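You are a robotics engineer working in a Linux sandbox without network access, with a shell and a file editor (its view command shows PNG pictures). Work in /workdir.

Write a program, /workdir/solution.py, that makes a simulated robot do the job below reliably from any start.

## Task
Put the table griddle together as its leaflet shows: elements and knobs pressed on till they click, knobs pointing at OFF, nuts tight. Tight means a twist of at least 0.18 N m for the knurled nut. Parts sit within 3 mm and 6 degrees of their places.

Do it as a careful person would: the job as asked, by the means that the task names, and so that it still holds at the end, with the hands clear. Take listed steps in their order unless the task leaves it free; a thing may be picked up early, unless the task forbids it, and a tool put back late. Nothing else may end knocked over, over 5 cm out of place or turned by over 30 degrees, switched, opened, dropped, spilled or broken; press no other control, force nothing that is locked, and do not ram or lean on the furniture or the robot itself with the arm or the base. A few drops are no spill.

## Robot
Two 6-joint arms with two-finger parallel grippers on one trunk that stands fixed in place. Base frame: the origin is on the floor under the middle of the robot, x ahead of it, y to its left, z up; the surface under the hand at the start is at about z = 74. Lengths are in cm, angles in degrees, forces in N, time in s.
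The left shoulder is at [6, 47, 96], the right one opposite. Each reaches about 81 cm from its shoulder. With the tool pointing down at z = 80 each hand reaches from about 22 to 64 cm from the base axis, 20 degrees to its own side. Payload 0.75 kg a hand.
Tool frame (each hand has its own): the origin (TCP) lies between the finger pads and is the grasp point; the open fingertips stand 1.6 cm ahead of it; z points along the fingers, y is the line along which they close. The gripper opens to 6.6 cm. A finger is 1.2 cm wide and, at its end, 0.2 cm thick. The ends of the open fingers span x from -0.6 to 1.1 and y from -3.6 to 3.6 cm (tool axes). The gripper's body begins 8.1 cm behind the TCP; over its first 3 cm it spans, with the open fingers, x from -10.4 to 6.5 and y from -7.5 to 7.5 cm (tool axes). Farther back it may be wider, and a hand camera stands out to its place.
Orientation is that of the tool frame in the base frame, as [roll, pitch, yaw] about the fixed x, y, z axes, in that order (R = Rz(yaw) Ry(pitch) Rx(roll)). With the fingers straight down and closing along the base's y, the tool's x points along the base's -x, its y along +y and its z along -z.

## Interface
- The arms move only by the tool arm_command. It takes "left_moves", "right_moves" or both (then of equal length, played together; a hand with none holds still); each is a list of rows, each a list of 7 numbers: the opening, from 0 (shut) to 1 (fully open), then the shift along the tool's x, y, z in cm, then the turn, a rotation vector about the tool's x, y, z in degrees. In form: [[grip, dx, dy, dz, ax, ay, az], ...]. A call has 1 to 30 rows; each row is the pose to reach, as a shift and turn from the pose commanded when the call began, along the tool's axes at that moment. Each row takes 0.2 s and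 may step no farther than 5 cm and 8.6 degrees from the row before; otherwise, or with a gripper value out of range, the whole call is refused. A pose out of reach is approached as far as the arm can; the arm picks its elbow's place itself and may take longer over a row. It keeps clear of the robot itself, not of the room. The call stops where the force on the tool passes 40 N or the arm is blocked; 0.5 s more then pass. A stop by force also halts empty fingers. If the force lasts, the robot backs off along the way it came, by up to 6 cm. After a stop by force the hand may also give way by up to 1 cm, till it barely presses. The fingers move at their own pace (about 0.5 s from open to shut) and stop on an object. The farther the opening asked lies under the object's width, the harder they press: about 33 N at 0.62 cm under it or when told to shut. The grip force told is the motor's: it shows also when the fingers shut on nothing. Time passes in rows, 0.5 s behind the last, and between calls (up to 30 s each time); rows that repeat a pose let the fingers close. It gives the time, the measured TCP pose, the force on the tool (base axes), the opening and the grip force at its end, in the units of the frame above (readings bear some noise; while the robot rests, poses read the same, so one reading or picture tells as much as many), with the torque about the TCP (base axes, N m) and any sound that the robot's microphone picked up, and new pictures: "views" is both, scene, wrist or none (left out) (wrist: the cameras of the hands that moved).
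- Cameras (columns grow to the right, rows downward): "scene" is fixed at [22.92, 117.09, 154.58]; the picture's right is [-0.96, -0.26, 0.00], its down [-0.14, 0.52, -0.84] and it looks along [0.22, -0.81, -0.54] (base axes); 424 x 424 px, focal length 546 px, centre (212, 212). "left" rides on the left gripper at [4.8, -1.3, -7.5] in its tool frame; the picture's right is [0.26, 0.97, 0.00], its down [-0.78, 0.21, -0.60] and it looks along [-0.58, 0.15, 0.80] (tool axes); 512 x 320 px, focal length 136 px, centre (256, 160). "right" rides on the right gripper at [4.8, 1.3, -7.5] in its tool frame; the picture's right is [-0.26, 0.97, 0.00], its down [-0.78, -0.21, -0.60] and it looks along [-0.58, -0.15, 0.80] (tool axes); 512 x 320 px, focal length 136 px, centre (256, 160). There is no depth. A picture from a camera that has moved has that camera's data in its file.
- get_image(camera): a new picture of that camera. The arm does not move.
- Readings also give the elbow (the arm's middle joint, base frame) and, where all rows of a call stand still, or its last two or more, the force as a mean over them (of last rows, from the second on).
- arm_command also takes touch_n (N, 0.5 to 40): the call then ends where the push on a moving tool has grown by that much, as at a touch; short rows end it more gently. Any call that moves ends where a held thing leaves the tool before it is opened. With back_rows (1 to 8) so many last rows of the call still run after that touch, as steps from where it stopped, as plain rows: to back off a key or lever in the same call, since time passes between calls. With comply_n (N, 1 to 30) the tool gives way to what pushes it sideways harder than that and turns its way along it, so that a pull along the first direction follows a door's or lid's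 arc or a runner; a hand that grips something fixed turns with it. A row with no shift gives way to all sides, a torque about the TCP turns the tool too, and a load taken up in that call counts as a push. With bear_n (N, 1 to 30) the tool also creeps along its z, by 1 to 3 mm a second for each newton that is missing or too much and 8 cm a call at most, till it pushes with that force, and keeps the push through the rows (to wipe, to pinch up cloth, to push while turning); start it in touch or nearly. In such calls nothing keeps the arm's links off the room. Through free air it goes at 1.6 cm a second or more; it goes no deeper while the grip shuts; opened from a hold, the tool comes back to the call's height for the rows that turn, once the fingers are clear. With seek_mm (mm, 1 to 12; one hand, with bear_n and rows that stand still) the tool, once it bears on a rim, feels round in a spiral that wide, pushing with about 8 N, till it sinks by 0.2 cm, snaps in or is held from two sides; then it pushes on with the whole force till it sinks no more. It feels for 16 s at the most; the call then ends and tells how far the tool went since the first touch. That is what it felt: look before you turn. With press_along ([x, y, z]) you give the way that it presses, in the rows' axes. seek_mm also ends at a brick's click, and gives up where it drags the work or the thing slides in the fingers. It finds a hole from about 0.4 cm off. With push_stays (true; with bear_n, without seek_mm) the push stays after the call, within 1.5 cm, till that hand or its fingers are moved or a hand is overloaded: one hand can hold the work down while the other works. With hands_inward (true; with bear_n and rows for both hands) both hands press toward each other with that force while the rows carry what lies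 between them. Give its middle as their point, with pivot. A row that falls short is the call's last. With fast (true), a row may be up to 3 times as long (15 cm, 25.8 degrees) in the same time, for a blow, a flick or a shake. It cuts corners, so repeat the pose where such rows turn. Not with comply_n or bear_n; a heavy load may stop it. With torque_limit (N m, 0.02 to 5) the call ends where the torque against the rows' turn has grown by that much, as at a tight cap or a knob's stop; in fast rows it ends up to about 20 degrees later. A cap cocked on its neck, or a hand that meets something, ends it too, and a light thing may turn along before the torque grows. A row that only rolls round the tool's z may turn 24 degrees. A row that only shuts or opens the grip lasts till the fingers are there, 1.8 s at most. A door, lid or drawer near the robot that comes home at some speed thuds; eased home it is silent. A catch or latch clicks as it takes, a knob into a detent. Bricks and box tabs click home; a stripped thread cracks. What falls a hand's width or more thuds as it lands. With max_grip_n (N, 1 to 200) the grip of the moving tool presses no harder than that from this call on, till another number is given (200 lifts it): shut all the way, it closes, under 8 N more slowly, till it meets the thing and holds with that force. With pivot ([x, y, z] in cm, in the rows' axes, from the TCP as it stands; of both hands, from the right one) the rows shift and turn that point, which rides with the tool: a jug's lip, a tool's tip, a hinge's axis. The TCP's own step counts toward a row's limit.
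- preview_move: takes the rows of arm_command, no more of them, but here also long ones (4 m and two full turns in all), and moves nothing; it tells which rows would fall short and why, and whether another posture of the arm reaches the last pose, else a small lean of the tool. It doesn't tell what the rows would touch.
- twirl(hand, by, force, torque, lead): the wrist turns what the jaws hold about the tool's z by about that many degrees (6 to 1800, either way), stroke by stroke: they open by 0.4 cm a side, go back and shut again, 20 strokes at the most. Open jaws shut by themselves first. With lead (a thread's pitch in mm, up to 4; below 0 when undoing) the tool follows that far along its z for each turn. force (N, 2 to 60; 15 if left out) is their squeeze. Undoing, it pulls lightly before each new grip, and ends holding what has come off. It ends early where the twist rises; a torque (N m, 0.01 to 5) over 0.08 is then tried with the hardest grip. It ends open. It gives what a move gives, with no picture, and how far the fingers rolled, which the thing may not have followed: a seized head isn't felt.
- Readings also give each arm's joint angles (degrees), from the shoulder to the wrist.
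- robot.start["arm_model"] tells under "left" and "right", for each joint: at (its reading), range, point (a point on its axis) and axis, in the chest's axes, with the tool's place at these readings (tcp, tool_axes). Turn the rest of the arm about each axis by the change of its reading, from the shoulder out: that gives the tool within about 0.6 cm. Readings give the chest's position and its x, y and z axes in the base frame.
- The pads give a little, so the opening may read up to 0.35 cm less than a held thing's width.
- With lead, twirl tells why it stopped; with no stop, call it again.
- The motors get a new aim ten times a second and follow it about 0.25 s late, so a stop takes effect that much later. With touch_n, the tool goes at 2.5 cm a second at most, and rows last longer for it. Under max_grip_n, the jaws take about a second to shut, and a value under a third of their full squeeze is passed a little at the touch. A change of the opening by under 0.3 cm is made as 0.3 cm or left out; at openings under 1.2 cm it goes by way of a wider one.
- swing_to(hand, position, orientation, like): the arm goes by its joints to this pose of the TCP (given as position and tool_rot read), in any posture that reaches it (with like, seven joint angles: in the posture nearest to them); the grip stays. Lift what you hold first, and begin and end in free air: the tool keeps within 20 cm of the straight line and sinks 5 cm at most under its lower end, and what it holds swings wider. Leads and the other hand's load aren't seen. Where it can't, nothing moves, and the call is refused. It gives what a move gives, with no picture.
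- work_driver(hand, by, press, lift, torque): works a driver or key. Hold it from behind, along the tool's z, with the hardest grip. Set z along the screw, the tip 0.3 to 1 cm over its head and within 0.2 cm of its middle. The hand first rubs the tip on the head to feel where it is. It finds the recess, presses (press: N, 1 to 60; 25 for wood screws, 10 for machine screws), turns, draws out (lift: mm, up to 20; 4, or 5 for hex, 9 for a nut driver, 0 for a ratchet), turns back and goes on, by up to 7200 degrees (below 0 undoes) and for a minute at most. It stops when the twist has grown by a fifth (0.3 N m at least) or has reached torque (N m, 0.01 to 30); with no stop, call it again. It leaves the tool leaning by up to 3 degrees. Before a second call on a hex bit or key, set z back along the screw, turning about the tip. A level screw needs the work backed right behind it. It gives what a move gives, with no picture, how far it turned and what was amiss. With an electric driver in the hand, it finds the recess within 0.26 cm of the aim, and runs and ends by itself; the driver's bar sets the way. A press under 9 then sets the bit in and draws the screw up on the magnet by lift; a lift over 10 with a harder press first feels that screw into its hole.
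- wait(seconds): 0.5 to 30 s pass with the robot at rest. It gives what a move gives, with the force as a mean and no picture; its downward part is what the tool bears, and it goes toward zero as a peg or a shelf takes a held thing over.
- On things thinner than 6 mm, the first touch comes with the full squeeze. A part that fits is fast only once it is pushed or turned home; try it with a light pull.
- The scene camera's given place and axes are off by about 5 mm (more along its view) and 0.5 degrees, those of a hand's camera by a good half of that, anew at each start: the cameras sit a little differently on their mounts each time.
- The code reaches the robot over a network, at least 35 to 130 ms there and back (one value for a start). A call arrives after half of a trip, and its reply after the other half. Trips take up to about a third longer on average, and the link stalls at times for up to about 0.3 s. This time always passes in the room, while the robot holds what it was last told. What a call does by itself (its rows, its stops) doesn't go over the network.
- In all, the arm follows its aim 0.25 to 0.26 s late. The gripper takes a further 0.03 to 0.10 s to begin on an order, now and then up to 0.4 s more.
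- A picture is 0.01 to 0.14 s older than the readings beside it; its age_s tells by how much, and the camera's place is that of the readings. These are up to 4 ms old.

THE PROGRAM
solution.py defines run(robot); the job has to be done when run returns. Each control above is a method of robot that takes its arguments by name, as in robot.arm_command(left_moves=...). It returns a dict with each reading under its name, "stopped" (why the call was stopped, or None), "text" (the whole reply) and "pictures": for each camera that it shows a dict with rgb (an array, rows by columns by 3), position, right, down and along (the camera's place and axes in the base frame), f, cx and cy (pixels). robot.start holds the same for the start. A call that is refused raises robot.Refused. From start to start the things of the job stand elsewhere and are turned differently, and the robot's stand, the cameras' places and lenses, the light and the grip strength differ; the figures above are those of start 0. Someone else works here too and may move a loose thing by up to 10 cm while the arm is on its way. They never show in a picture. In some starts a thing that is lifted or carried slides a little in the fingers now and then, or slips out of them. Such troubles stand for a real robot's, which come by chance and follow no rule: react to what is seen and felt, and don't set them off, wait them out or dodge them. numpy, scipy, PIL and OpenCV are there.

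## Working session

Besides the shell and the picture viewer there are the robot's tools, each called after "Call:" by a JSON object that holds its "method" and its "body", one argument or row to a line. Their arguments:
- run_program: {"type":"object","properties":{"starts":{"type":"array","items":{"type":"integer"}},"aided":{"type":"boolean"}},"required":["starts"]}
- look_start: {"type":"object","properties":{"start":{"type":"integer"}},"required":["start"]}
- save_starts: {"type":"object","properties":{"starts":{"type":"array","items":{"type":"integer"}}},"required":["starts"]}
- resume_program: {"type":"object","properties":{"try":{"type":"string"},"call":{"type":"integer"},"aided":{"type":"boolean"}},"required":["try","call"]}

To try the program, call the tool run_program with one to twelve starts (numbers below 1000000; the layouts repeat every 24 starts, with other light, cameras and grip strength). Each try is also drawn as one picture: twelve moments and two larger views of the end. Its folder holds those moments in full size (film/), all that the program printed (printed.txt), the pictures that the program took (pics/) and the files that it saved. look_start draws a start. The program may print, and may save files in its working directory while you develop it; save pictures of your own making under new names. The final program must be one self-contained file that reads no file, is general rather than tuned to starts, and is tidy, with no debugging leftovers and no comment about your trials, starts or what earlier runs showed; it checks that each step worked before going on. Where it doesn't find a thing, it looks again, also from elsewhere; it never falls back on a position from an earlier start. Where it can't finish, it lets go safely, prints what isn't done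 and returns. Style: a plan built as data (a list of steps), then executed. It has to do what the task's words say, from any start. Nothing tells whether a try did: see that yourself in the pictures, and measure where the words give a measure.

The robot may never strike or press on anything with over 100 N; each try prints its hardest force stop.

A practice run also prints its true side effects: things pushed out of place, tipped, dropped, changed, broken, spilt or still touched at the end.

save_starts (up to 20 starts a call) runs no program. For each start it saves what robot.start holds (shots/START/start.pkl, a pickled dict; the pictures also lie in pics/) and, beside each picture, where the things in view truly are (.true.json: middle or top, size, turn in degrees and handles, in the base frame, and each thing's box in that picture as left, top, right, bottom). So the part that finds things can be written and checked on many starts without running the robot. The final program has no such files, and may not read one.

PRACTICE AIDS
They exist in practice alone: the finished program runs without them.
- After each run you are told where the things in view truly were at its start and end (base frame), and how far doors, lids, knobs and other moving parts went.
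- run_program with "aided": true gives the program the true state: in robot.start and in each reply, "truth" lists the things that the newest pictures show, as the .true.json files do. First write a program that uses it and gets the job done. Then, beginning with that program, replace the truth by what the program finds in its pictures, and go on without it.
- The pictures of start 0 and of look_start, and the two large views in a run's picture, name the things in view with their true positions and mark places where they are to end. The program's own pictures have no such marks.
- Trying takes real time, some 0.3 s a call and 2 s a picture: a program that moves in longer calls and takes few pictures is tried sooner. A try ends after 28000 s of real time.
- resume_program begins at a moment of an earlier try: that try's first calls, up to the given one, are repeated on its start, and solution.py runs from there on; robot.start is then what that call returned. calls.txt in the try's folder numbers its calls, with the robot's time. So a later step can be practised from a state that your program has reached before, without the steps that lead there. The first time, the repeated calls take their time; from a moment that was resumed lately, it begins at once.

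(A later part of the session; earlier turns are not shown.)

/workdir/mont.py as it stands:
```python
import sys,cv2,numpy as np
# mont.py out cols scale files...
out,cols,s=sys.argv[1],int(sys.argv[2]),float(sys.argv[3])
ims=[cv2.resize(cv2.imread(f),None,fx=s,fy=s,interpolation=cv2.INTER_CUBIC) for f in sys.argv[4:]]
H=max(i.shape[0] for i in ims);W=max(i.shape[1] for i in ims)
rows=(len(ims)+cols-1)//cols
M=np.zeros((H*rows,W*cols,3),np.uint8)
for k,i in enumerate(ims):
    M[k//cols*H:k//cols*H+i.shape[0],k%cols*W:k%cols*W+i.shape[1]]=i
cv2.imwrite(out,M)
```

```bash
cd /workdir; cat dev/src/d_vision.py
```

```text
# --------------------------------------------------------------------------------------
# Vision: fitting shapes to the edges in a picture.
# --------------------------------------------------------------------------------------

DIRECTIONS = 16
EDGE_LEVEL = 4.0


def sample(image, pixels):
    """Bilinear samples at pixel positions of shape (rows, columns, 2)."""
    return cv2.remap(image, (pixels - 0.5).astype(np.float32), None, cv2.INTER_LINEAR,
                     borderMode=cv2.BORDER_REPLICATE)


class Picture:
    """A camera picture, with its camera's pose as read and maps of its edges."""

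    def __init__(self, data):
        self.rgb = np.asarray(data["rgb"], np.float32)
        self.focal, self.centre = float(data["f"]), np.array([data["cx"], data["cy"]], float)
        self.size = np.array(self.rgb.shape[1::-1])
        self.pose = shift(*data["position"])
        axes = np.array([data["right"], data["down"], data["along"]]).T
        self.pose[:3, :3] = Rotation.from_matrix(axes).as_matrix()
        self.covered = np.zeros(self.rgb.shape[:2], bool)
        self.maps = {}

    def project(self, points):
        """Pixel positions of points in the camera's frame."""
        return points[..., :2] / np.maximum(points[..., 2:], 0.1) * self.focal + self.centre

    def rays(self, pixels):
        plane = (np.asarray(pixels, float) - self.centre) / self.focal
        return np.concatenate([plane, np.ones_like(plane[..., :1])], axis=-1)

    def shows(self, pixels, border=3):
        inside = ((pixels > border) & (pixels < self.size - border)).all(axis=-1)
        index = np.clip(pixels, 0, self.size - 1).astype(int)
        return inside & ~self.covered[index[..., 1], index[..., 0]]

    def thin_edges(self):
        """Rows, columns, strengths (0 to 1) and gradient directions of the edge pixels."""
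        if "thin" not in self.maps:
            smooth = cv2.GaussianBlur(self.rgb, (0, 0), 0.6)
            dx, dy = (cv2.Sobel(smooth, cv2.CV_32F, *order).astype(np.int16)
                      for order in ((1, 0), (0, 1)))
            rows, cols = np.nonzero((cv2.Canny(dx, dy, 14, 20, L2gradient=True) > 0)
                                    & ~self.covered)
            dx, dy = dx[rows, cols] / 8, dy[rows, cols] / 8
            pick = np.arange(len(rows)), np.argmax(dx * dx + dy * dy, axis=1)
            size = np.hypot(dx[pick], dy[pick]) - 1.2
            self.maps["thin"] = rows, cols, size / (size + EDGE_LEVEL), np.arctan2(dy, dx)[pick]
        return self.maps["thin"]

    def edge_map(self, cell):
        """Edge strength by direction, first signed and then unsigned, in square cells."""
        if cell not in self.maps:
            rows, cols, strength, angle = self.thin_edges()
            width, height = -(-self.size // cell)
            nearest = np.round(angle / (2 * np.pi) * DIRECTIONS).astype(int)
            stack = np.zeros((DIRECTIONS * 3 // 2, height, width), np.float32)
            for way in (nearest - 1, nearest, nearest + 1):
                match = np.cos(angle - way * 2 * np.pi / DIRECTIONS) ** 8
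                np.add.at(stack, (way % DIRECTIONS, rows // cell, cols // cell),
                          strength * match * 2.5 / cell)
            for way in range(DIRECTIONS):
                stack[way] = np.minimum(cv2.GaussianBlur(stack[way], (5, 5), 1.0), 0.9)
            half = DIRECTIONS // 2
            stack[DIRECTIONS:] = np.maximum(stack[:half], stack[half:DIRECTIONS])
            stack = (stack * 255).astype(np.uint8)
            unknown = self.covered[::cell, ::cell].copy()
            unknown[[0, -1]] = unknown[:, [0, -1]] = True
            stack[:, unknown] = 50
            self.maps[cell] = stack
        return self.maps[cell]


class Outline:
    """The edges of a shape as a picture should show them, at a pose in the camera's frame."""

    def __init__(self, picture, shape, pose, others=(), tone=None, border=3):
        self.picture = picture
        seen = shape.seen_from(inverse(pose)[:3, 3], shape.tone if tone is None else tone)
        ahead = carry(pose, seen[0])
        keep = (ahead[:, 2] > 1.5) & picture.shows(picture.project(ahead), border)
        for other, other_pose in others:
            back = inverse(other_pose)
            keep[keep] = ~other.hides(back[:3, 3], carry(back, ahead[keep]), 0.12)
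        self.share = seen[3][keep].sum() / max(seen[3].sum(), 1e-9)
        self.points, self.tangents, self.tones, self.weights = (a[keep] for a in seen)
        self.place(pose)

    def place(self, pose):
        """Sets pixels, their normals and how they move with a twist in the shape's frame."""
        rot, ahead = pose[:3, :3], carry(pose, self.points)
        depth = np.maximum(ahead[:, 2], 0.5)[:, None, None]
        slope = (rot[:2] - ahead[:, :2, None] / depth * rot[2]) * self.picture.focal / depth
        along = unit(np.einsum("nij,nj->ni", slope, self.tangents))
        self.pixels = self.picture.project(ahead)
        self.normals = np.c_[along[:, 1], -along[:, 0]]
        self.motion = np.concatenate([slope, np.cross(self.points[:, None], slope) * RAD], axis=2)

    def channels(self):
        angle = np.arctan2(self.normals[:, 1], self.normals[:, 0]) + np.pi * (self.tones < 0)
        way = np.round(angle / (2 * np.pi) * DIRECTIONS).astype(np.int32) % DIRECTIONS
        return np.where(self.tones == EITHER, DIRECTIONS + way % (DIRECTIONS // 2), way)

    def scores(self, twists, cell, most=220):
        """How well the outline lies on edges after each of many small twists."""
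        pick = np.linspace(0, len(self.points) - 1, min(most, len(self.points))).astype(int)
        stack = self.picture.edge_map(cell)
        index = self.channels()[pick]
        for axis in (1, 0):
            length = stack.shape[2 - axis]
            place = twists.astype(np.float32) @ (self.motion[pick, axis].T / cell).astype(np.float32)
            place += (self.pixels[pick, axis] / cell).astype(np.float32)
            index = index * length + np.clip(place, 0, length - 1).astype(np.int32)
        weights = self.weights[pick] / self.weights[pick].sum() / 255
        return np.einsum("ij,j->i", stack.ravel().take(index), weights.astype(np.float32))

    def nearest_edges(self, width):
        """For each sample, the offset in pixels to the best edge near it, and its strength."""
        steps = np.arange(-np.ceil(2 * width) - 1.5, np.ceil(2 * width) + 1.6, 0.5)
        line = self.pixels[:, None] + steps[:, None] * self.normals[:, None]
        aside = (self.normals[:, ::-1] * (0.9, -0.9))[:, None]
        profile = sum(sample(self.picture.rgb, line + k * aside) for k in (-1, 0, 1)) / 3
        slope = profile[:, 2:] - profile[:, :-2]
        tones = self.tones[:, None, None].astype(np.float32)
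        slope = np.where(tones == EITHER, slope, np.maximum(slope * tones, 0))
        size = np.sqrt(np.einsum("ijk,ijk->ij", slope, slope) / 3)
        before, peak, after = size[:, :-2], size[:, 1:-1], size[:, 2:]
        real = (peak >= before) & (peak > after) & (peak > 0.3 * size.max(axis=1)[:, None])
        offsets = steps[2:-2] + 0.25 * (before - after) / np.minimum(before + after - 2 * peak, -1e-6)
        strength = np.maximum(peak - 1.2, 0) * real
        strength = strength / (strength + EDGE_LEVEL) * np.exp(-0.5 * (offsets / width) ** 2)
        pick = np.arange(len(size)), strength.argmax(axis=1)
        return np.where(strength[pick] > 0, offsets[pick], 0), strength[pick]


@dataclass
class Fit:
    """A shape's pose in the camera's frame, and how well the picture bears it out."""
    pose: np.ndarray
    covariance: np.ndarray
    quality: float = 0.0
    share: float = 0.0
    count: int = 0
    surprise: float = 0.0
    information: np.ndarray = None


def search(outline, covariance, rng, count=1500):
    """Twists within the covariance that lay the outline on edges, the best first."""
    root = np.linalg.cholesky(covariance + 1e-9 * np.eye(6))
    motion = outline.motion.reshape(-1, 6) @ root
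    gain, axes = np.linalg.eigh(motion.T @ motion / len(outline.points))
    gain, root = np.sqrt(np.maximum(gain, 1e-6)), root @ axes
    cells = [cell for cell in (4, 4, 2, 2, 1) if cell == 1 or gain[-1] > 1.2 * cell] + [1]
    guesses = rng.normal(size=(2 * count, 6)) * np.clip(gain / cells[0], 0.4, 1.2)
    guesses[0] = 0
    for cell in cells:
        scores = outline.scores(guesses @ root.T, cell) - 0.004 * (guesses ** 2).sum(axis=1)
        ranked = guesses[np.argsort(-scores)[:250]]
        _, first = np.unique(np.round(ranked * gain / (2.0 * cell)) @ 31.0 ** np.arange(6),
                             return_index=True)
        best = ranked[np.sort(first)[:30]]
        noise = rng.normal(size=(count, 6)) * np.minimum(0.5 * cell / gain, 0.6)
        guesses = np.vstack([best, best[(rng.random(count) ** 2 * len(best)).astype(int)] + noise])
    chosen = [best[0]]
    for guess in best[1:12]:
        if min(norm((guess - other) * gain) for other in chosen) > 2.0:
            chosen.append(guess)
    return np.array(chosen[:3]) @ root.T


def refine(outline, pose, expected, covariance, widths=(1.6, 1.2, 0.9, 0.7, 0.7)):
    """Least squares on the nearest edges, held to the expected pose by its covariance."""
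    if len(outline.points) < 8:
        return Fit(expected, covariance)
    prior = np.linalg.inv(covariance + 1e-9 * np.eye(6))
    noise = 0.4 ** 2 * (1 + len(outline.points) / 60)
    for width in widths:
        outline.place(pose)
        offsets, strength = outline.nearest_edges(width)
        slope = np.einsum("ni,nij->nj", outline.normals, outline.motion)
        weighted = slope.T * (strength * outline.weights / noise)
        information = weighted @ slope
        away = to_twist(inverse(expected) @ pose)
        step = np.linalg.solve(information + prior, weighted @ offsets - prior @ away)
        pose = pose @ from_twist(step)
    return Fit(pose, np.linalg.inv(information + prior),
               float(np.average(strength, weights=outline.weights)), outline.share,
               len(offsets), float(np.sqrt(away @ prior @ away)), information)


def locate(picture, shape, expected, covariance, others=(), tone=None):
    """Fits a shape near its expected pose. Others are (shape, pose) pairs that may hide it."""
    outline = Outline(picture, shape, expected, others, tone)
    if len(outline.points) < 8:
        return Fit(expected, covariance)
    fits = []
    for twist in search(outline, covariance, np.random.default_rng(0)):
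        pose = expected @ from_twist(twist)
        fits.append(refine(Outline(picture, shape, pose, others, tone), pose, expected, covariance))
    return max(fits, key=lambda fit: fit.quality - 0.003 * fit.surprise ** 2)


def tint(picture, shape, pose):
    """How much brighter, redder and less blue a thing is than what lies around it."""
    if shape.cylinders:
        x, y, radius, z0, z1 = shape.cylinders[0]
        low, high = np.array([x - radius, y - radius, z0]), np.array([x + radius, y + radius, z1])
    else:
        low, high = shape.boxes[0]
    parts = np.array(list(itertools.product((0.3, 0.43, 0.57, 0.7), (0.3, 0.5, 0.7), (0.9,))))
    inner = picture.project(carry(pose, low + parts * (high - low)))
    outer = cv2.convexHull(picture.project(carry(pose, shape.samples[:, :3])).astype(np.float32))[:, 0]
    outer = outer + 5 * unit(outer - inner.mean(axis=0))
    colours = [np.median(sample(picture.rgb, pixels[None, picture.shows(pixels)])[0], axis=0)
               if picture.shows(pixels).any() else np.zeros(3) for pixels in (inner, outer)]
    red, green, blue = np.log((colours[0] + 8) / (colours[1] + 8))
    return np.array([green, red - green, green - blue])


class TopView:
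    """The edges in some pictures, laid onto level planes over the table, to search for things."""

    def __init__(self, pictures, cell=0.4, low=(14, -66), high=(100, 66)):
        self.pictures, self.cell, self.low = pictures, cell, np.array(low, float)
        axes = [np.arange(a, b, cell) for a, b in zip(low, high)]
        self.grid = np.stack(np.meshgrid(*axes, [TABLE], indexing="ij"), axis=-1)[:, :, 0]
        self.layers = {}

    @staticmethod
    def sharpness(picture, points):
        """A weight that grows with the pixels that a level patch takes up."""
        ahead = carry(inverse(picture.pose), points)
        density = picture.focal ** 2 * (picture.pose[2, 3] - points[..., 2]) / ahead[..., 2] ** 3
        pixels = picture.project(ahead)
        return np.clip(density, 0, 60) ** 2 * (picture.shows(pixels) & (ahead[..., 2] > 1))

    def layer(self, height):
        """Edge strength by the way along the edge, first bright side left, then either side."""
        if height not in self.layers:
            size = self.grid.shape[:2]
            stack = np.zeros((DIRECTIONS * 3 // 2, *size), np.float32)
            total = sum(self.sharpness(p, self.grid[::2, ::2] + height * UP) for p in self.pictures)
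            total = cv2.resize(total.astype(np.float32), size[::-1]) + 1
            for picture in self.pictures:
                rows, cols, strength, angle = picture.thin_edges()
                pixels = np.c_[cols, rows] + 0.5
                rays = picture.rays([pixels, pixels + np.c_[-np.sin(angle), np.cos(angle)]])
                rays = rays @ picture.pose[:3, :3].T
                drop = TABLE + height - picture.pose[2, 3]
                points, ends = picture.pose[:3, 3] + rays * drop / np.minimum(rays[..., 2:], -0.01)
                cells = np.round((points[:, :2] - self.low) / self.cell).astype(int)
                keep = ((cells >= 0) & (cells < size)).all(axis=1)
                along = (ends - points)[keep]
                amount = (strength[keep] * self.sharpness(picture, points[keep])
                          * np.linalg.norm(along, axis=1) * 2.5 / self.cell)
                angle = np.arctan2(along[:, 1], along[:, 0])
                nearest = np.round(angle / (2 * np.pi) * DIRECTIONS).astype(int)
                for way in (nearest - 1, nearest, nearest + 1):
                    match = np.cos(angle - way * 2 * np.pi / DIRECTIONS) ** 8
                    np.add.at(stack, (way % DIRECTIONS, *cells[keep].T), amount * match)
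            for way in range(DIRECTIONS):
                stack[way] = np.minimum(cv2.GaussianBlur(stack[way], (5, 5), 1.0) / total, 0.9)
            half = DIRECTIONS // 2
            stack[DIRECTIONS:] = np.maximum(stack[:half], stack[half:DIRECTIONS])
            for plane in stack:
                plane -= np.minimum(0.8 * cv2.blur(plane, (11, 11)), plane)
            self.layers[height] = (stack * 255).astype(np.uint8)
        return self.layers[height]

    def scores(self, shape, posture, most=70):
        """How well a shape, turned and raised by the posture, matches at each cell."""
        eye = carry(inverse(posture), 1e3 * UP)
        points, tangents, tones, weights = shape.seen_from(eye, shape.tone)
        points, tangents = carry(posture, points), tangents @ posture[:3, :3].T
        weights = np.cumsum(weights * (np.abs(tangents[:, 2]) < 0.5))
        size, total = self.grid.shape[:2], np.zeros(self.grid.shape[:2], np.uint16)
        for k in np.searchsorted(weights, (np.arange(most) + 0.5) / most * weights[-1]):
            angle = np.arctan2(tangents[k, 1], tangents[k, 0]) + np.pi * (tones[k] < 0)
            way = round(angle / (2 * np.pi) * DIRECTIONS) % DIRECTIONS
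            way = DIRECTIONS + way % (DIRECTIONS // 2) if tones[k] == EITHER else way
            steps = np.round(points[k, :2] / self.cell).astype(int)
            source, target = (tuple(slice(max(s, 0), max(n + min(s, 0), 0))
                                    for s, n in zip(sign * steps, size)) for sign in (1, -1))
            total[target] += self.layer(round(points[k, 2] / 0.65) * 0.65)[way][source]
        return total / (255 * most)

    def guesses(self, shape, span, posture=np.eye(4)):
        """Likely poses of a shape that is turned by half the span at most, the best first."""
        radius = np.linalg.norm(carry(posture, shape.samples[:, :3])[:, :2], axis=1).max()
        turns = int(span * RAD * radius / (1.8 * self.cell)) + 1
        yaws = (np.arange(turns) - turns // 2) * span / turns
        scores = np.array([self.scores(shape, turn(z=yaw) @ posture) for yaw in yaws], np.float32)
        best, choice = scores.max(axis=0), scores.argmax(axis=0)
        peaks = np.argwhere((best == cv2.dilate(best, np.ones((7, 7)))) & (best > 0.08))
        for cell in sorted(map(tuple, peaks), key=lambda cell: -best[cell]):
            yield flat_pose(*self.grid[cell], yaws[choice[cell]]) @ posture, best[cell]
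```

```bash
cd /workdir; cat dev/src/e_kinematics.py dev/src/f_arm.py
```

```text
# --------------------------------------------------------------------------------------
# Kinematics. The joints are waist, shoulder, elbow, forearm roll, wrist and hand roll.
# --------------------------------------------------------------------------------------

HANDS = ("left", "right")
SHOULDERS = {"left": np.array([6.0, 47.0, 96.0]), "right": np.array([6.0, -47.0, 96.0])}
UPPER_ARM, FOREARM, HAND_LENGTH = np.array([5.955, 0.0, 30.0]), 30.0, 19.975
LINKS = np.array([0 * UP, 0 * UP, UPPER_ARM, FOREARM * UP, 0 * UP, HAND_LENGTH * UP])
AXES = (2, 1, 1, 2, 1, 2)
JOINT_LOW = np.array([-120.0, -60.0, 22.0, -100.0, 8.0, -172.0])
JOINT_HIGH = np.array([120.0, 68.0, 150.0, 100.0, 122.0, 172.0])


def joint_frames(hand, joints):
    """The frames of the six joints; the last is that of the tool."""
    frames, pose = [], shift(*SHOULDERS[hand])
    for link, axis, angle in zip(LINKS, AXES, joints):
        pose = pose @ from_twist(np.r_[link, np.eye(3)[axis] * angle])
        frames.append(pose)
    return frames


def tool_pose(hand, joints):
    return joint_frames(hand, joints)[-1]


def jacobian(hand, joints):
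    """The tool's twist, in its own frame, for one degree of each joint."""
    frames = joint_frames(hand, joints)
    back = inverse(frames[-1])
    return np.array([adjoint(back @ frame)[:, 3 + axis] for frame, axis in zip(frames, AXES)]).T


def joints_for(hand, poses):
    """Joint angles, elbow up, for one tool pose or many. Too far off, the arm is straight."""
    wrist = poses[..., :3, 3] - HAND_LENGTH * poses[..., :3, 2] - SHOULDERS[hand]
    x, y, z = np.moveaxis(wrist, -1, 0)
    upper, crook = norm(UPPER_ARM), np.arctan2(UPPER_ARM[0], UPPER_ARM[2])
    span = np.clip(np.linalg.norm(wrist, axis=-1), 1.0, upper + FOREARM - 1e-6)
    waist = np.arctan2(y, x)
    shoulder = (np.arctan2(np.hypot(x, y), z) - crook
                - np.arccos((upper ** 2 + span ** 2 - FOREARM ** 2) / (2 * upper * span)))
    elbow = crook + np.arccos((span ** 2 - upper ** 2 - FOREARM ** 2) / (2 * upper * FOREARM))
    forearm = Rotation.from_euler("ZY", np.stack([waist, shoulder + elbow], axis=-1)).as_matrix()
    rest = np.swapaxes(forearm, -1, -2) @ poses[..., :3, :3]
    return np.stack([waist, shoulder, elbow, np.arctan2(rest[..., 1, 2], rest[..., 0, 2]),
                     np.arccos(np.clip(rest[..., 2, 2], -1, 1)),
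                     np.arctan2(rest[..., 2, 1], -rest[..., 2, 0])], axis=-1) / RAD


def joint_margin(joints):
    """How many degrees the joints stay inside their working ranges."""
    return np.minimum(joints - JOINT_LOW, JOINT_HIGH - joints).min(axis=-1)


@dataclass
class Calibration:
    """What an arm's joint readings are off by, and where its camera sits on the tool."""
    hand: str
    mount: np.ndarray
    offsets: np.ndarray = field(default_factory=lambda: np.zeros(6))

    def camera(self, joints):
        return tool_pose(self.hand, joints + self.offsets) @ self.mount


def calibrate(calibrations, sightings, landmarks):
    """Fits joint offsets and the poses of landmarks on the table to what the cameras saw.

    A sighting is (hand, joint readings, landmark number, fit). Returns each one's misfit.
    """
    size = 12 + 3 * len(landmarks)
    prior = np.r_[np.tile([2.0, 1.0, 1.0, 4.0, 2.0, 3.0], 2) ** -2, np.full(size - 12, 1e-6)]
    wobble = spread(0.05, 0.05, 0.05, 0.2, 0.2, 0.2)
    for tolerance in (50, 20, 8, 4, 3, 3):
        normal, pull, misfits = np.diag(prior), np.zeros(size), []
        pull[:12] = -prior[:12] * np.concatenate([calibrations[hand].offsets for hand in HANDS])
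        for hand, joints, number, fit in sightings:
            known, column = calibrations[hand], 6 * HANDS.index(hand)
            error = to_twist(inverse(known.camera(joints)) @ landmarks[number] @ inverse(fit.pose))
            slope = np.zeros((6, size))
            slope[:, column:column + 6] = (adjoint(inverse(known.mount))
                                           @ jacobian(hand, joints + known.offsets))
            slope[:, 12 + 3 * number:15 + 3 * number] = -adjoint(fit.pose)[:, [0, 1, 5]]
            unsure = np.linalg.inv(fit.information + 1e-3 * np.eye(6))
            weight = np.linalg.inv(moved_spread(fit.pose, unsure) + wobble)
            misfits.append(np.sqrt(error @ weight @ error))
            weight /= 1 + (misfits[-1] / tolerance) ** 4
            normal += slope.T @ weight @ slope
            pull += slope.T @ weight @ error
        step = np.linalg.solve(normal, pull)
        for hand, change in zip(HANDS, step[:12].reshape(2, 6)):
            calibrations[hand].offsets = calibrations[hand].offsets + change
        for number, (x, y, yaw) in enumerate(step[12:].reshape(-1, 3)):
            landmarks[number] = landmarks[number] @ flat_pose(x, y, 0, yaw)
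    return np.array(misfits)
# --------------------------------------------------------------------------------------
# The arms. Poses are where the tool truly is; aims are the joint angles it is told.
# --------------------------------------------------------------------------------------

OPEN = 6.6
ROW_CM, ROW_DEGREES, ROWS_PER_CALL = 4.8, 8.3, 30

# Friction leaves each joint this far from its aim after it has moved up or down its range.
LAG_RISING = np.array([-0.10, -0.45, -0.42, -0.15, -0.20, -0.15])
LAG_FALLING = np.array([0.10, 1.40, 0.42, 0.15, 0.20, 0.15])


class Trouble(Exception):
    """A step did not work out as planned."""


class Arm:
    def __init__(self, robot, hand):
        self.robot, self.hand = robot, hand
        self.lags = np.array([LAG_RISING, LAG_FALLING])
        self.opening = OPEN
        self.read(robot.start)
        self.aim, self.aim_known = self.joints, False
        picture = Picture(robot.start["pictures"][hand])
        self.known = Calibration(hand, inverse(tool_pose(hand, self.joints)) @ picture.pose)

    def read(self, reply):
        pose = shift(*reply[self.hand + "_position"])
        pose[:3, :3] = Rotation.from_euler("xyz", reply[self.hand + "_tool_rot"], True).as_matrix()
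        self.joints = joints_for(self.hand, pose)
        self.width = reply[self.hand + "_grip_width"]
        self.force = np.array(reply[self.hand + "_contact_force"])
        self.reply = reply

    @property
    def pose(self):
        return tool_pose(self.hand, self.joints + self.known.offsets)

    def joints_at(self, poses):
        return joints_for(self.hand, poses) - self.known.offsets

    def reaches(self, poses, margin=0.0):
        return joint_margin(self.joints_at(poses)) > margin

    def picture(self, masked=True):
        picture = Picture(self.robot.get_image(camera=self.hand)["pictures"][self.hand])
        picture.hand, picture.joints = self.hand, self.joints
        picture.pose = self.known.camera(self.joints)
        if masked:
            picture.covered = finger_mask(picture, self.known.mount, self.width)
        return picture

    def fix_aim(self):
        """Rows count from the last aim, which a stop changes. In free air, this sets it anew."""
        if not self.aim_known:
            pose = tool_pose(self.hand, self.aim)
            sign = -1 if self.hand == "left" else 1
            like = np.insert(self.aim * (sign, 1, 1, sign, 1, sign), 2, 0)
            angles = Rotation.from_matrix(pose[:3, :3]).as_euler("xyz", degrees=True)
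            self.read(self.robot.swing_to(hand=self.hand, position=pose[:3, 3].tolist(),
                                          orientation=angles.tolist(), like=like.tolist()))
            self.aim_known = True

    def line(self, start, end, speed):
        """Joint readings, a row apart, that take the tool straight from one to another."""
        first, last = tool_pose(self.hand, start), tool_pose(self.hand, end)
        swing = norm((jacobian(self.hand, (start + end) / 2) @ (end - start))[3:])
        rows = int(max(norm((last - first)[:3, 3]) / (0.2 * speed), swing / 7.5)) + 1
        steps = np.r_[0.4, np.ones(rows - 1), 0.5, 0.15] if rows > 2 else np.ones(rows)
        path = []
        for part in np.cumsum(steps) / steps.sum():
            pose = tool_pose(self.hand, start + part * (end - start))
            pose[:3, 3] = (first + part * (last - first))[:3, 3]
            path.append(joints_for(self.hand, pose))
        return path

    def aims_for(self, path, least=0.02):
        """The aims that draw the joints along a path in spite of their friction."""
        aims, aim, reached = [], self.aim, self.joints
        for joints in path:
            moves = np.abs(joints - reached) > least
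            aim = np.where(moves, joints - np.where(joints > reached, *self.lags), aim)
            reached = np.where(moves, joints, reached)
            aims.append(aim)
        return aims

    def move(self, *poses, speed=20.0, opening=None, rest=1):
        """Goes straight from pose to pose through free air."""
        path = [self.joints]
        for pose in poses:
            path += self.line(path[-1], self.joints_at(pose), speed)
        aims = self.aims_for(path[1:])
        self.play(aims + aims[-1:] * rest, opening)

    def play(self, aims, opening=None, **options):
        if opening is not None:
            self.opening = opening
        return play_together({self: aims}, **options)

    def grip(self, opening, **options):
        self.play([self.aim] * 2, opening, **options)


def play_together(tracks, **options):
    """Sends aims for one arm or both. Rows too long for one step are split."""
    arms, rows = list(tracks), [np.array([arm.aim for arm in tracks])]
    for aims in np.swapaxes(list(tracks.values()), 0, 1):
        steps = [to_twist(inverse(tool_pose(arm.hand, old)) @ tool_pose(arm.hand, new))
                 for arm, old, new in zip(arms, rows[-1], aims)]
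        parts = int(max(max(norm(s[:3]) / ROW_CM, norm(s[3:]) / ROW_DEGREES) for s in steps)) + 1
        rows += list(np.linspace(rows[-1], aims, parts + 1)[1:])
    for first in range(1, len(rows), ROWS_PER_CALL):
        batch, moves = np.array(rows[first:first + ROWS_PER_CALL]), {}
        for arm, aims in zip(arms, np.swapaxes(batch, 0, 1)):
            back, grip = inverse(tool_pose(arm.hand, arm.aim)), np.clip(arm.opening / OPEN, 0, 1)
            moves[arm.hand + "_moves"] = [
                np.r_[grip, to_twist(back @ tool_pose(arm.hand, aim))].tolist() for aim in aims]
            arm.aim = aims[-1]
        reply = arms[0].robot.arm_command(**moves, **options)
        for arm in arms:
            arm.read(reply)
            if reply["stopped"]:
                arm.aim, arm.aim_known = arm.joints, False
        if reply["stopped"]:
            raise Trouble(f"the arm stopped ({reply['stopped']})")
    return reply
```

```bash
cd /workdir/dev; for f in build.py rec.py data.py lib.py det.py det3.py det4.py x_survey.py x_block.py; do echo "### $f"; cat $f; done
```

```text
### build.py
import sys,glob
src='\n\n'.join(open(f).read() for f in sorted(glob.glob('/workdir/dev/src/[a-z]_*.py')))
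if len(sys.argv)>1: src+='\n\n'+open('/workdir/dev/rec.py').read()+''.join('\n'+open(a).read() for a in sys.argv[1:])
compile(src,'s','exec');open('/workdir/solution.py','w').write(src);print(src.count('\n'),'lines')
### rec.py
import pickle as _pk, time as _time, traceback as _tb
np.set_printoptions(precision=2,suppress=True,linewidth=170)
class Rec:
    """records calls; pictures go to a separate stream as PNG"""
    def __init__(s,robot):
        s._r=robot;s.start=robot.start;s.Refused=robot.Refused;s._f=open('calls.pkl','wb');s._n=0;s._log('start',{},robot.start);s.clock=0;s._t=open('log.txt','w')
    def _log(s,n,k,r):
        r=dict(r);r['pictures']={c:dict(p,rgb=cv2.imencode('.png',np.asarray(p['rgb']))[1]) for c,p in (r.get('pictures') or {}).items()}
        _pk.dump((n,k,r),s._f);s._f.flush()
    def note(s,*a): print(f'[{s._n} {s.clock:.0f}s]',*a,file=s._t,flush=True)
    def data(s,name,**k): _pk.dump(('data:'+name,k,{'n':s._n}),s._f)
    def __getattr__(s,n):
        def f(**k):
            r=getattr(s._r,n)(**k);s._n+=1;s.clock=r.get('clock',s.clock);s._log(n,k,r)
            if r.get('stopped'): s.note('STOP',n,r['stopped'])
            return r
        return f
### data.py
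import pickle,cv2,numpy as np,functools
@functools.lru_cache(None)
def pics(run):
    L=pickle.load(open(f'/workdir/runs/{run}/log.pkl','rb'))
    return [dict(p,cam=c,reply=r) for n,k,r in L[1:] for c,p in r.get('pictures',{}).items()]
def sheet(ims,cols,scale=1,out='/workdir/v/a.png',labels=None):
    ims=[cv2.resize(np.ascontiguousarray(i[:,:,::-1]),None,fx=scale,fy=scale,interpolation=cv2.INTER_CUBIC if scale>=1 else cv2.INTER_AREA) for i in ims]
    H=max(i.shape[0] for i in ims);W=max(i.shape[1] for i in ims);rows=(len(ims)+cols-1)//cols
    M=np.zeros((H*rows,W*cols,3),np.uint8)
    for k,i in enumerate(ims):
        cv2.putText(i,str(labels[k] if labels is not None else k),(3,16),0,.55,(0,255,255),1)
        M[k//cols*H:k//cols*H+i.shape[0],k%cols*W:k%cols*W+i.shape[1]]=i
    cv2.imwrite(out,M)
@functools.lru_cache(4)
def calls(run):
    f=open(f'/workdir/runs/{run}/calls.pkl','rb');L=[]
    while 1:
        try: L.append(pickle.load(f))
        except (EOFError,pickle.UnpicklingError): return L
def dec(p): return dict(p,rgb=cv2.imdecode(p['rgb'],1))
### lib.py
import os,glob
os.environ['OMP_NUM_THREADS']=os.environ['OPENBLAS_NUM_THREADS']='1'
for _f in sorted(glob.glob('/workdir/dev/src/[a-y]_*.py')): exec(compile(open(_f).read(),_f,'exec'))
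from data import *
import time
np.set_printoptions(precision=2,suppress=True,linewidth=170)
def draw(pic,items,scale=3,crop=None,gamma=.8):
    im=cv2.resize((255*(pic.rgb/255)**gamma).astype(np.uint8),None,fx=scale,fy=scale,interpolation=cv2.INTER_CUBIC)
    for it in items:
        o=Outline(pic,*it)
        for p,t in zip(o.pixels,o.tones):
            x,y=(p*scale-.5).astype(int); im[y:y+2,x:x+2]=(0,255,0) if t==0 else (255,0,0) if t<0 else (0,128,255)
    if crop is not None: x0,y0,x1,y1=[int(max(0,c)*scale) for c in crop]; im=im[y0:y1,x0:x1]
    return im
### det.py
from gba import *
import sys
SH={'base':(base_shape(),360,1),'rack':(rack_shape(),360,1),'plate':(plate_shape(0),90,2),'element':(element_shape(),360,2),'handle':(slab_shape(1.7,4.8,1.4,DARK,(-3.2,0,3.2)),180,2),'cup':(cup_shape(),180,1),
'block':(slab_shape(1.38,3.2,2.1,EITHER,(-2,2),DARK),180,1),'rest':(slab_shape(3.5,.7,1.17,step=.2),180,2),'knob':(knob_shape(),360,3),'pin':(pin_shape(),0,2),'nut':(nut_shape(),0,2)}
def load(run):
    L=calls(run);cal={};P=[];q={};w={}
    for n,k,r in L:
        for h in HANDS:
            if h+'_position' in r: q[h]=joints_for(h,tool(r,h));w[h]=r[h+'_grip_width']
        for h,p in r.get('pictures',{}).items():
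            pic=Picture(dec(p));pic.hand=h
            if h in q: pic.joints=q[h];pic.width=w[h]
            P.append(pic)
    for h in HANDS:
        F=[p for p in P if p.hand==h and p.width>6];m=inverse(tool_pose(h,F[0].joints))@F[0].pose
        fs=[finger_fit(p,m,p.width,1.2) for p in F];cal[h]=Calibration(h,inverse(max(fs,key=lambda f:f.quality).pose))
        for p in P:
            if p.hand==h: p.maps={};p.covered=finger_mask(p,cal[h].mount,p.width)
    return L[0][2]['truth'],cal,P
def best_views(P,shape,T,n):
    pts=carry(T,shape.samples[::max(1,len(shape.samples)//30),:3]);sc=[np.mean(TopView.sharpness(p,pts)**.25) for p in P]
    return [P[i] for i in np.argsort(sc)[::-1][:n]]
if __name__=='__main__':
  for s in sys.argv[1:]:
    t=time.time();truth,cal,P=load('007_start'+s);base=SH['base'][0];B=flat_pose(*truth[0]['centre'][:2],74,truth[0]['yaw'])
    out=[]
    for p in [p for p in P if p.hand=='scene']:
        g=next(TopView([p],1.).guesses(base,360));fs=[locate(p,base,inverse(p.pose)@g[0]@turn(z=a),spread(1,1,.5,.5,.5,3)) for a in (0,180)];f=max(fs,key=lambda f:f.quality)
        out.append((round(float(g[1]),2),[round(f.quality,2) for f in fs],to_twist(inverse(B)@p.pose@f.pose)[[0,1,5]].round(1)))
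    print(s,out,round(time.time()-t,1))
### det3.py
from det import *
def prep(s):
    truth,cal,P=load('007_start'+s);base=SH['base'][0];L=[flat_pose(*truth[0]['centre'][:2],74,truth[0]['yaw'])];P=[p for p in P if p.hand!='scene' and p.width<2]
    for sg in (1,.25):
        sight=[]
        for p in P:
            p.pose=cal[p.hand].camera(p.joints);e=inverse(p.pose)@L[0]
            if Outline(p,base,e).share<.3: continue
            f=locate(p,base,e,moved_spread(inverse(e)@inverse(cal[p.hand].mount)@shift(0,0,-10),spread(.9,.9,.6,2.5,2.5,3))*sg**2);p.maps={}
            if f.quality>.6: sight.append((p.hand,p.joints,0,f))
        calibrate(cal,sight,L)
    for p in P: p.pose=cal[p.hand].camera(p.joints)
    return truth,P,L[0]
def leaf(d,a=0):
    g=NS(d);shape=Shape(step=1.);c=[(0,-g.w,0),(g.d,-g.w,g.h),(g.d,g.w,g.h),(0,g.w,0)]
    for k in range(4): shape.line(c[k-1],c[k])
    return shape
if __name__=='__main__':
  G=[];par=dict(w=21,d=15,h=26)
  for s in sys.argv[1:]:
    truth,P,B=prep(s);t=time.time();tv=TopView(P,.8,(10,-66),(100,75));T=list(itertools.islice(tv.guesses(table_shape(),24),2));Lf=list(itertools.islice(tv.guesses(leaflet_shape(),24),2))
    print(s,T[0][0][:2,3],round(yaw_of(T[0][0])),np.round([T[0][1],T[1][1]],2),(Lf[0][0]-T[0][0])[:2,3],round(yaw_of(Lf[0][0])),np.round([Lf[0][1],Lf[1][1]],2),(B-T[0][0])[:2,3],round(time.time()-t,1))
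    for p in P:
        e=inverse(p.pose)@Lf[0][0]
        if Outline(p,leaf(par),e).share>.35 and len(G)<14: f=locate(p,leaf(par),e,spread(.5,.5,.1,.2,.2,1));p.maps={};G.append(dict(pose=f.pose,prior=(e,spread(.5,.5,.1,.2,.2,1)),views=[(p,0)]))
  print(group_ba(leaf,par,G,[5,4,3,2,1,1],sig=2))
### det4.py
from det3 import *
SH['rest']=(slab_shape(3.5,.7,1.17,step=.2),180,2);r=SH['rest'][0].samples;r[r[:,2]>1.16,7]=BRIGHT
R=[];G=[];par=dict(w=21,d=15,h=26)
for s in sys.argv[1:]:
    truth,P,B=prep(s);t=time.time();tv=TopView(P,.8,(10,-66),(100,75));TC=next(tv.guesses(table_shape(),24))[0];Lf=list(itertools.islice((g for g in tv.guesses(leaflet_shape(),24) if g[0][0,3]>B[0,3]+11),2))
    print(s,(Lf[0][0]-TC)[:2,3],round(yaw_of(Lf[0][0])),np.round([Lf[0][1],Lf[1][1]],2),end=' ')
    tv=TopView(P);found=[(SH['base'][0],B),(leaflet_shape(),Lf[0][0])];ymin=-99
    for n,(sh,per,cnt) in list(SH.items())[1:]:
        rs=[]
        for rank,(g,sc) in enumerate(tv.guesses(sh,per)):
            if g[0,3]<TC[0,3]+1 or g[1,3]>TC[1,3]-1 or g[1,3]<ymin or g[0,3]>TC[0,3]+58: continue
            if any(np.all(np.abs(carry(inverse(T),g[:3,3])[:2]-(o.samples[:,:2].max(0)+o.samples[:,:2].min(0))/2)<np.ptp(o.samples[:,:2],axis=0)/2+.5) for o,T in found+[(sh,r[4]) for r in rs if r[1]>.5]): continue
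            fs=[];V=best_views(P,sh,g,2)
            if n=='pin' and tint(V[0],sh,inverse(V[0].pose)@g)[2]<.2: continue
            for p in V:
                f=max((locate(p,sh,inverse(p.pose)@g@turn(z=a),spread(.35,.35,.1,.2,.2,4 if n in('plate','rack') else 10)) for a in ((0,90,180,270) if n=='plate' else (0,))),key=lambda f:f.quality);fs.append((f.quality,tint(p,sh,f.pose),p.pose@f.pose));p.maps={'thin':p.thin_edges()}
            rs.append((sc,np.mean([f[0] for f in fs]),fs[0][1],fs[1][1],fs[0][2],norm((fs[0][2]-fs[1][2])[:3,3])))
            if len(rs)>=cnt+4: break
        o=np.argsort([-r[1] for r in rs]);found+=[(sh,rs[i][4]) for i in o[:cnt]]
        if n=='rack': ymin=found[-1][1][1,3]-5
        if n=='block': print((found[-1][1]-TC)[:2,3],round(yaw_of(found[-1][1]),1))
        R.append((s,n,cnt,rs,truth))
pickle.dump(R,open(f'det_{sys.argv[1]}.pkl','wb'))
### x_survey.py
DOWN=turn(y=180)
def view_pose(arm,target,distance,roll,lean,side=0):
    az=np.arctan2(*(np.array(target)-SHOULDERS[arm.hand])[1::-1])/RAD
    for t in range(lean,70,3):
        pose=shift(*target)@turn(z=az)@turn(x=side)@turn(y=-t)@turn(z=roll)@DOWN@shift(-3.0,0,7.5-distance)
        if arm.reaches(pose,3): return pose
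def run(robot):
    robot=Rec(robot);arms={h:Arm(robot,h) for h in HANDS}
    B=[t for t in robot.start['truth'] if t['name']=='griddle base'][0]['centre'] if isinstance(robot.start['truth'],list) else None
    for h,a in arms.items():
        a.fix_aim();a.picture()
    for h in ('right','left'):
        a=arms[h];s=1 if h=='left' else -1
        a.move(shift(30,48*s,98)@DOWN);a.picture()
    robot.get_image(camera='scene')
    for h,a in arms.items():
        s=1 if h=='left' else -1
        def shot(p):
            if p is None: robot.note('unreach');return
            a.move(p,opening=1.3);robot.data('aim',hand=h,aim=a.aim);a.picture()
        for x,y in ((32,36),(44,36),(56,36),(68,36),(77,32),(64,20),(50,20),(37,20),(32,4)):
            az=np.arctan2(y*s-47*s,x-6)/RAD
            shot(view_pose(a,(x,y*s+B[1],74),27,-az-15*s,0))
        for dx,dy,d,roll,lean,side in ((-3,3,21,40,0,0),(-3,0,19,110,20,15),(-3,5,21,40,35,-15),(-4,0,19,-20,10,18),(-3,4,22,-70,25,-12)):
            shot(view_pose(a,(B[0]+dx,B[1]+dy*s,79.9),d,roll*s,lean,side*s))
        a.move(shift(30,48*s,98)@DOWN)
    print(robot.clock,_time.process_time())
### x_block.py
DOWN=turn(y=180)
def run(robot):
    robot=Rec(robot);arms={h:Arm(robot,h) for h in HANDS}
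    for h,o in zip(HANDS,([-0.1,-0.2,0.,-1.9,-2.1,-6.8],[0,0,.2,-2.2,.7,.8])):
        a=arms[h];a.fix_aim();a.known.offsets=np.array(o,float);a.move(shift(30,48*(1 if h=='left' else -1),98)@DOWN)
        a.known.mount=inverse(finger_fit(a.picture(False),a.known.mount,6.6,1.2).pose)
    def servo(a,T,n=3,speed=6):
        for i in range(n):
            q0=a.joints;a.move(T,speed=speed);d=a.joints-q0
            for j in range(6):
                if abs(d[j])>.1: k=int(d[j]<0);e=a.joints[j]-a.aim[j]-a.lags[k,j];a.lags[:,j]+=e*.5;a.lags[k,j]+=e*.5
            robot.note('servo',(a.pose-T)[:3,3],a.joints-a.joints_at(T),a.joints-a.aim)
    def test(h,shape,P,G,w,lift,name):
        a=arms[h];a.move(shift(0,0,14)@P@G,opening=6.6);servo(a,shift(0,0,5)@P@G,1);pic=a.picture()
        f=locate(pic,shape,inverse(pic.pose)@P,spread(.6,.6,.1,.3,.3,3));P=pic.pose@f.pose;robot.note(name,f.quality,P[:3,3])
        a.move(shift(0,0,3)@P@G,opening=w+1.5);servo(a,shift(0,0,1)@P@G,2);servo(a,P@G,1,2);a.picture();f0=a.force;a.grip(0);T0=a.pose;a.picture()
        a.move(shift(0,0,lift)@P@G,speed=3,rest=3);pic=a.picture();E=inverse(T0)@P;f=locate(pic,shape,inverse(a.known.mount)@E,moved_spread(G@shift(0,0,1),spread(.2,.2,.2,3,3,3)))
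        robot.note(name,'width',a.width,'rose',(a.pose-T0)[:3,3],'F',f0,a.force,'q',f.quality,'inhand',to_twist(a.known.mount@f.pose@inverse(E)));robot.data('held',name=name,pose=f.pose)
        servo(a,T0,1,3);a.grip(w+1.5);a.move(shift(0,0,14)@P@G)
    def G(x,y,z,yaw): return shift(x,y,z)@turn(z=yaw)@DOWN@shift(-.2,0,-TIP)
    test('right',slab_shape(1.38,3.2,2.1,EITHER,(-2,2),DARK),flat_pose(35.4,-2.2,74,0),G(0,0,1,90),2.8,.8,'block')
    test('right',element_shape(),flat_pose(42.3,-22.5,74,-90),G(0,0,.5,90),3.6,4,'element')
    test('right',guard_shape(6),flat_pose(36.7,-36.6,74.6,0),G(0,0,4.4,0),.3,1.0,'guard')
    arms['right'].move(shift(30,-48,98)@DOWN)
    test('left',plate_shape(1),flat_pose(40.3,29.9,74,-90),G(0,-5.69,1,0),.6,4,'plate')
    test('left',pin_shape(),flat_pose(40,2.4,74,0),G(0,0,2,0),1.6,4,'pin')
    arms['left'].picture()
```

View /workdir/start0/pics/000_scene.png

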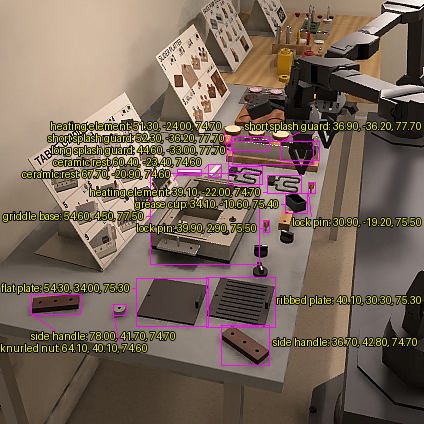

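```bash
cd /workdir; ls v runs | head -80; cat runs/008_start24/log.txt; ls runs/008_start24
```

```text
runs:
003_start0
004_start0
004_start3
004_start4
004_start5
005_start11
005_start16
005_start18
005_start20
006_start0
007_start1
007_start10
007_start11
007_start2
007_start24
007_start3
007_start4
007_start5
007_start6
007_start7
007_start8
007_start9
008_start24

v:
a.png
b.png
c.png
top1.png
top10.png
top11.png
top2.png
top24.png
top3.png
top4.png
top5.png
top6.png
top7.png
top8.png
top9.png
[8 14s] servo [-0.36 -0.39 -1.11] [ 0.11  0.98  0.42 -0.04  0.11 -0.02] [ 0.01  0.53 -0.   -0.19  0.31  0.12]
[9 14s] block 0.8206571628363651 [35.63 -2.2  74.22]
[11 17s] servo [0.1  0.01 0.12] [-0.06 -0.23  0.19 -0.08 -0.3  -0.12] [-0.05  0.3   0.19  0.07  0.01 -0.27]
[12 18s] servo [-0.1  -0.15 -0.2 ] [-0.04  0.19  0.05  0.11  0.25 -0.08] [-0.03  0.49  0.78 -0.08 -0.04 -0.23]
[13 20s] servo [ 0.05 -0.07  0.04] [-0.05  0.08 -0.23 -0.1   0.4  -0.03] [-0.03  0.57 -0.    0.03  0.55 -0.16]
[18 23s] block width 2.69 rose [-0.02 -0.03  0.51] F [-0.6 -0.2  1.9] [ 4.9  6.3 -2.5] q 0.8009090647268573 inhand [ 0.   -0.12 -0.02 -0.12 -0.19 -0.01]
calls.pkl
calls.txt
film
film.png
log.txt
pics
printed.txt
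solution.py
```

```bash
cd /workdir/dev; sed -i "s/robot.data('held',name=name/robot.data('held',what=name/; s/G(0,0,1,90),2.8,.8,'block'/G(0,0,1,90),2.8,3,'block'/" x_block.py; python build.py x_block.py; cd ..; python mont.py v/a.png 3 0.55 v/top24.png v/top1.png v/top2.png v/top4.png v/top5.png v/top6.png; python -c "
import cv2;print(cv2.imread('/workdir/v/a.png').shape)"
```

```text
979 lines
(396, 1023, 3)
```

Call:
{"method": "run_program", "body": {
  "starts": [24],
  "aided": true
}}

```text
start 24: the program ran to its end; ended at 118 s after 83 calls; force stops 0; side effects: none; picture: runs/009_start24/film.png
truly, at the start (base frame, cm): griddle base middle [54.6, 4.5, 77.5], turned -93.0 degrees; long splash guard middle [44.6, -33.0, 77.7], turned 0.0 degrees; grease cup middle [34.1, -10.6, 75.4], turned -49.0 degrees; ceramic rest middle [60.4, -23.4, 74.6], turned -99.0 degrees; ribbed plate middle [40.1, 30.3, 75.3], turned -90.0 degrees; lock pin middle [30.9, -19.2, 75.5], turned -19.0 degrees; side handle middle [36.7, 42.8, 74.7], turned 61.0 degrees; short splash guard middle [36.9, -36.2, 77.7], turned 0.0 degrees; ceramic rest middle [67.7, -20.9, 74.6], turned 11.0 degrees; flat plate middle [54.3, 34.0, 75.3], turned -88.0 degrees; lock pin middle [39.9, 2.9, 75.5], turned -13.0 degrees; side handle middle [78.0, 41.7, 74.7], turned 113.0 degrees; short splash guard middle [52.3, -36.2, 77.7], turned 0.0 degrees; heating element middle [39.1, -22.0, 74.7], turned -90.0 degrees; knurled nut middle [64.1, 40.1, 74.6], turned -107.0 degrees; heating element middle [51.3, -24.0, 74.7], turned -97.0 degrees
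truly, at the end (base frame, cm): griddle base middle [54.6, 4.5, 77.5], turned -93.0 degrees; long splash guard middle [44.5, -33.1, 77.7], turned 0.0 degrees; grease cup middle [34.1, -10.6, 75.4], turned -49.0 degrees; ceramic rest middle [60.4, -23.4, 74.6], turned -99.0 degrees; ribbed plate middle [40.5, 30.4, 75.3], turned -90.0 degrees; lock pin middle [30.9, -19.2, 75.5], turned -19.0 degrees; side handle middle [36.7, 42.8, 74.7], turned 61.0 degrees; short splash guard middle [36.8, -36.1, 77.7], turned 0.0 degrees; ceramic rest middle [67.7, -20.9, 74.6], turned 11.0 degrees; flat plate middle [54.3, 34.0, 75.3], turned -88.0 degrees; lock pin middle [39.9, 2.9, 75.5], turned -13.0 degrees; side handle middle [78.0, 41.7, 74.7], turned 113.0 degrees; short splash guard middle [52.2, -36.1, 77.7], turned 0.0 degrees; heating element middle [39.1, -22.0, 74.7], turned -89.0 degrees; knurled nut middle [64.1, 40.1, 74.6], turned -107.0 degrees; heating element middle [51.3, -24.0, 74.7], turned -97.0 degrees
```

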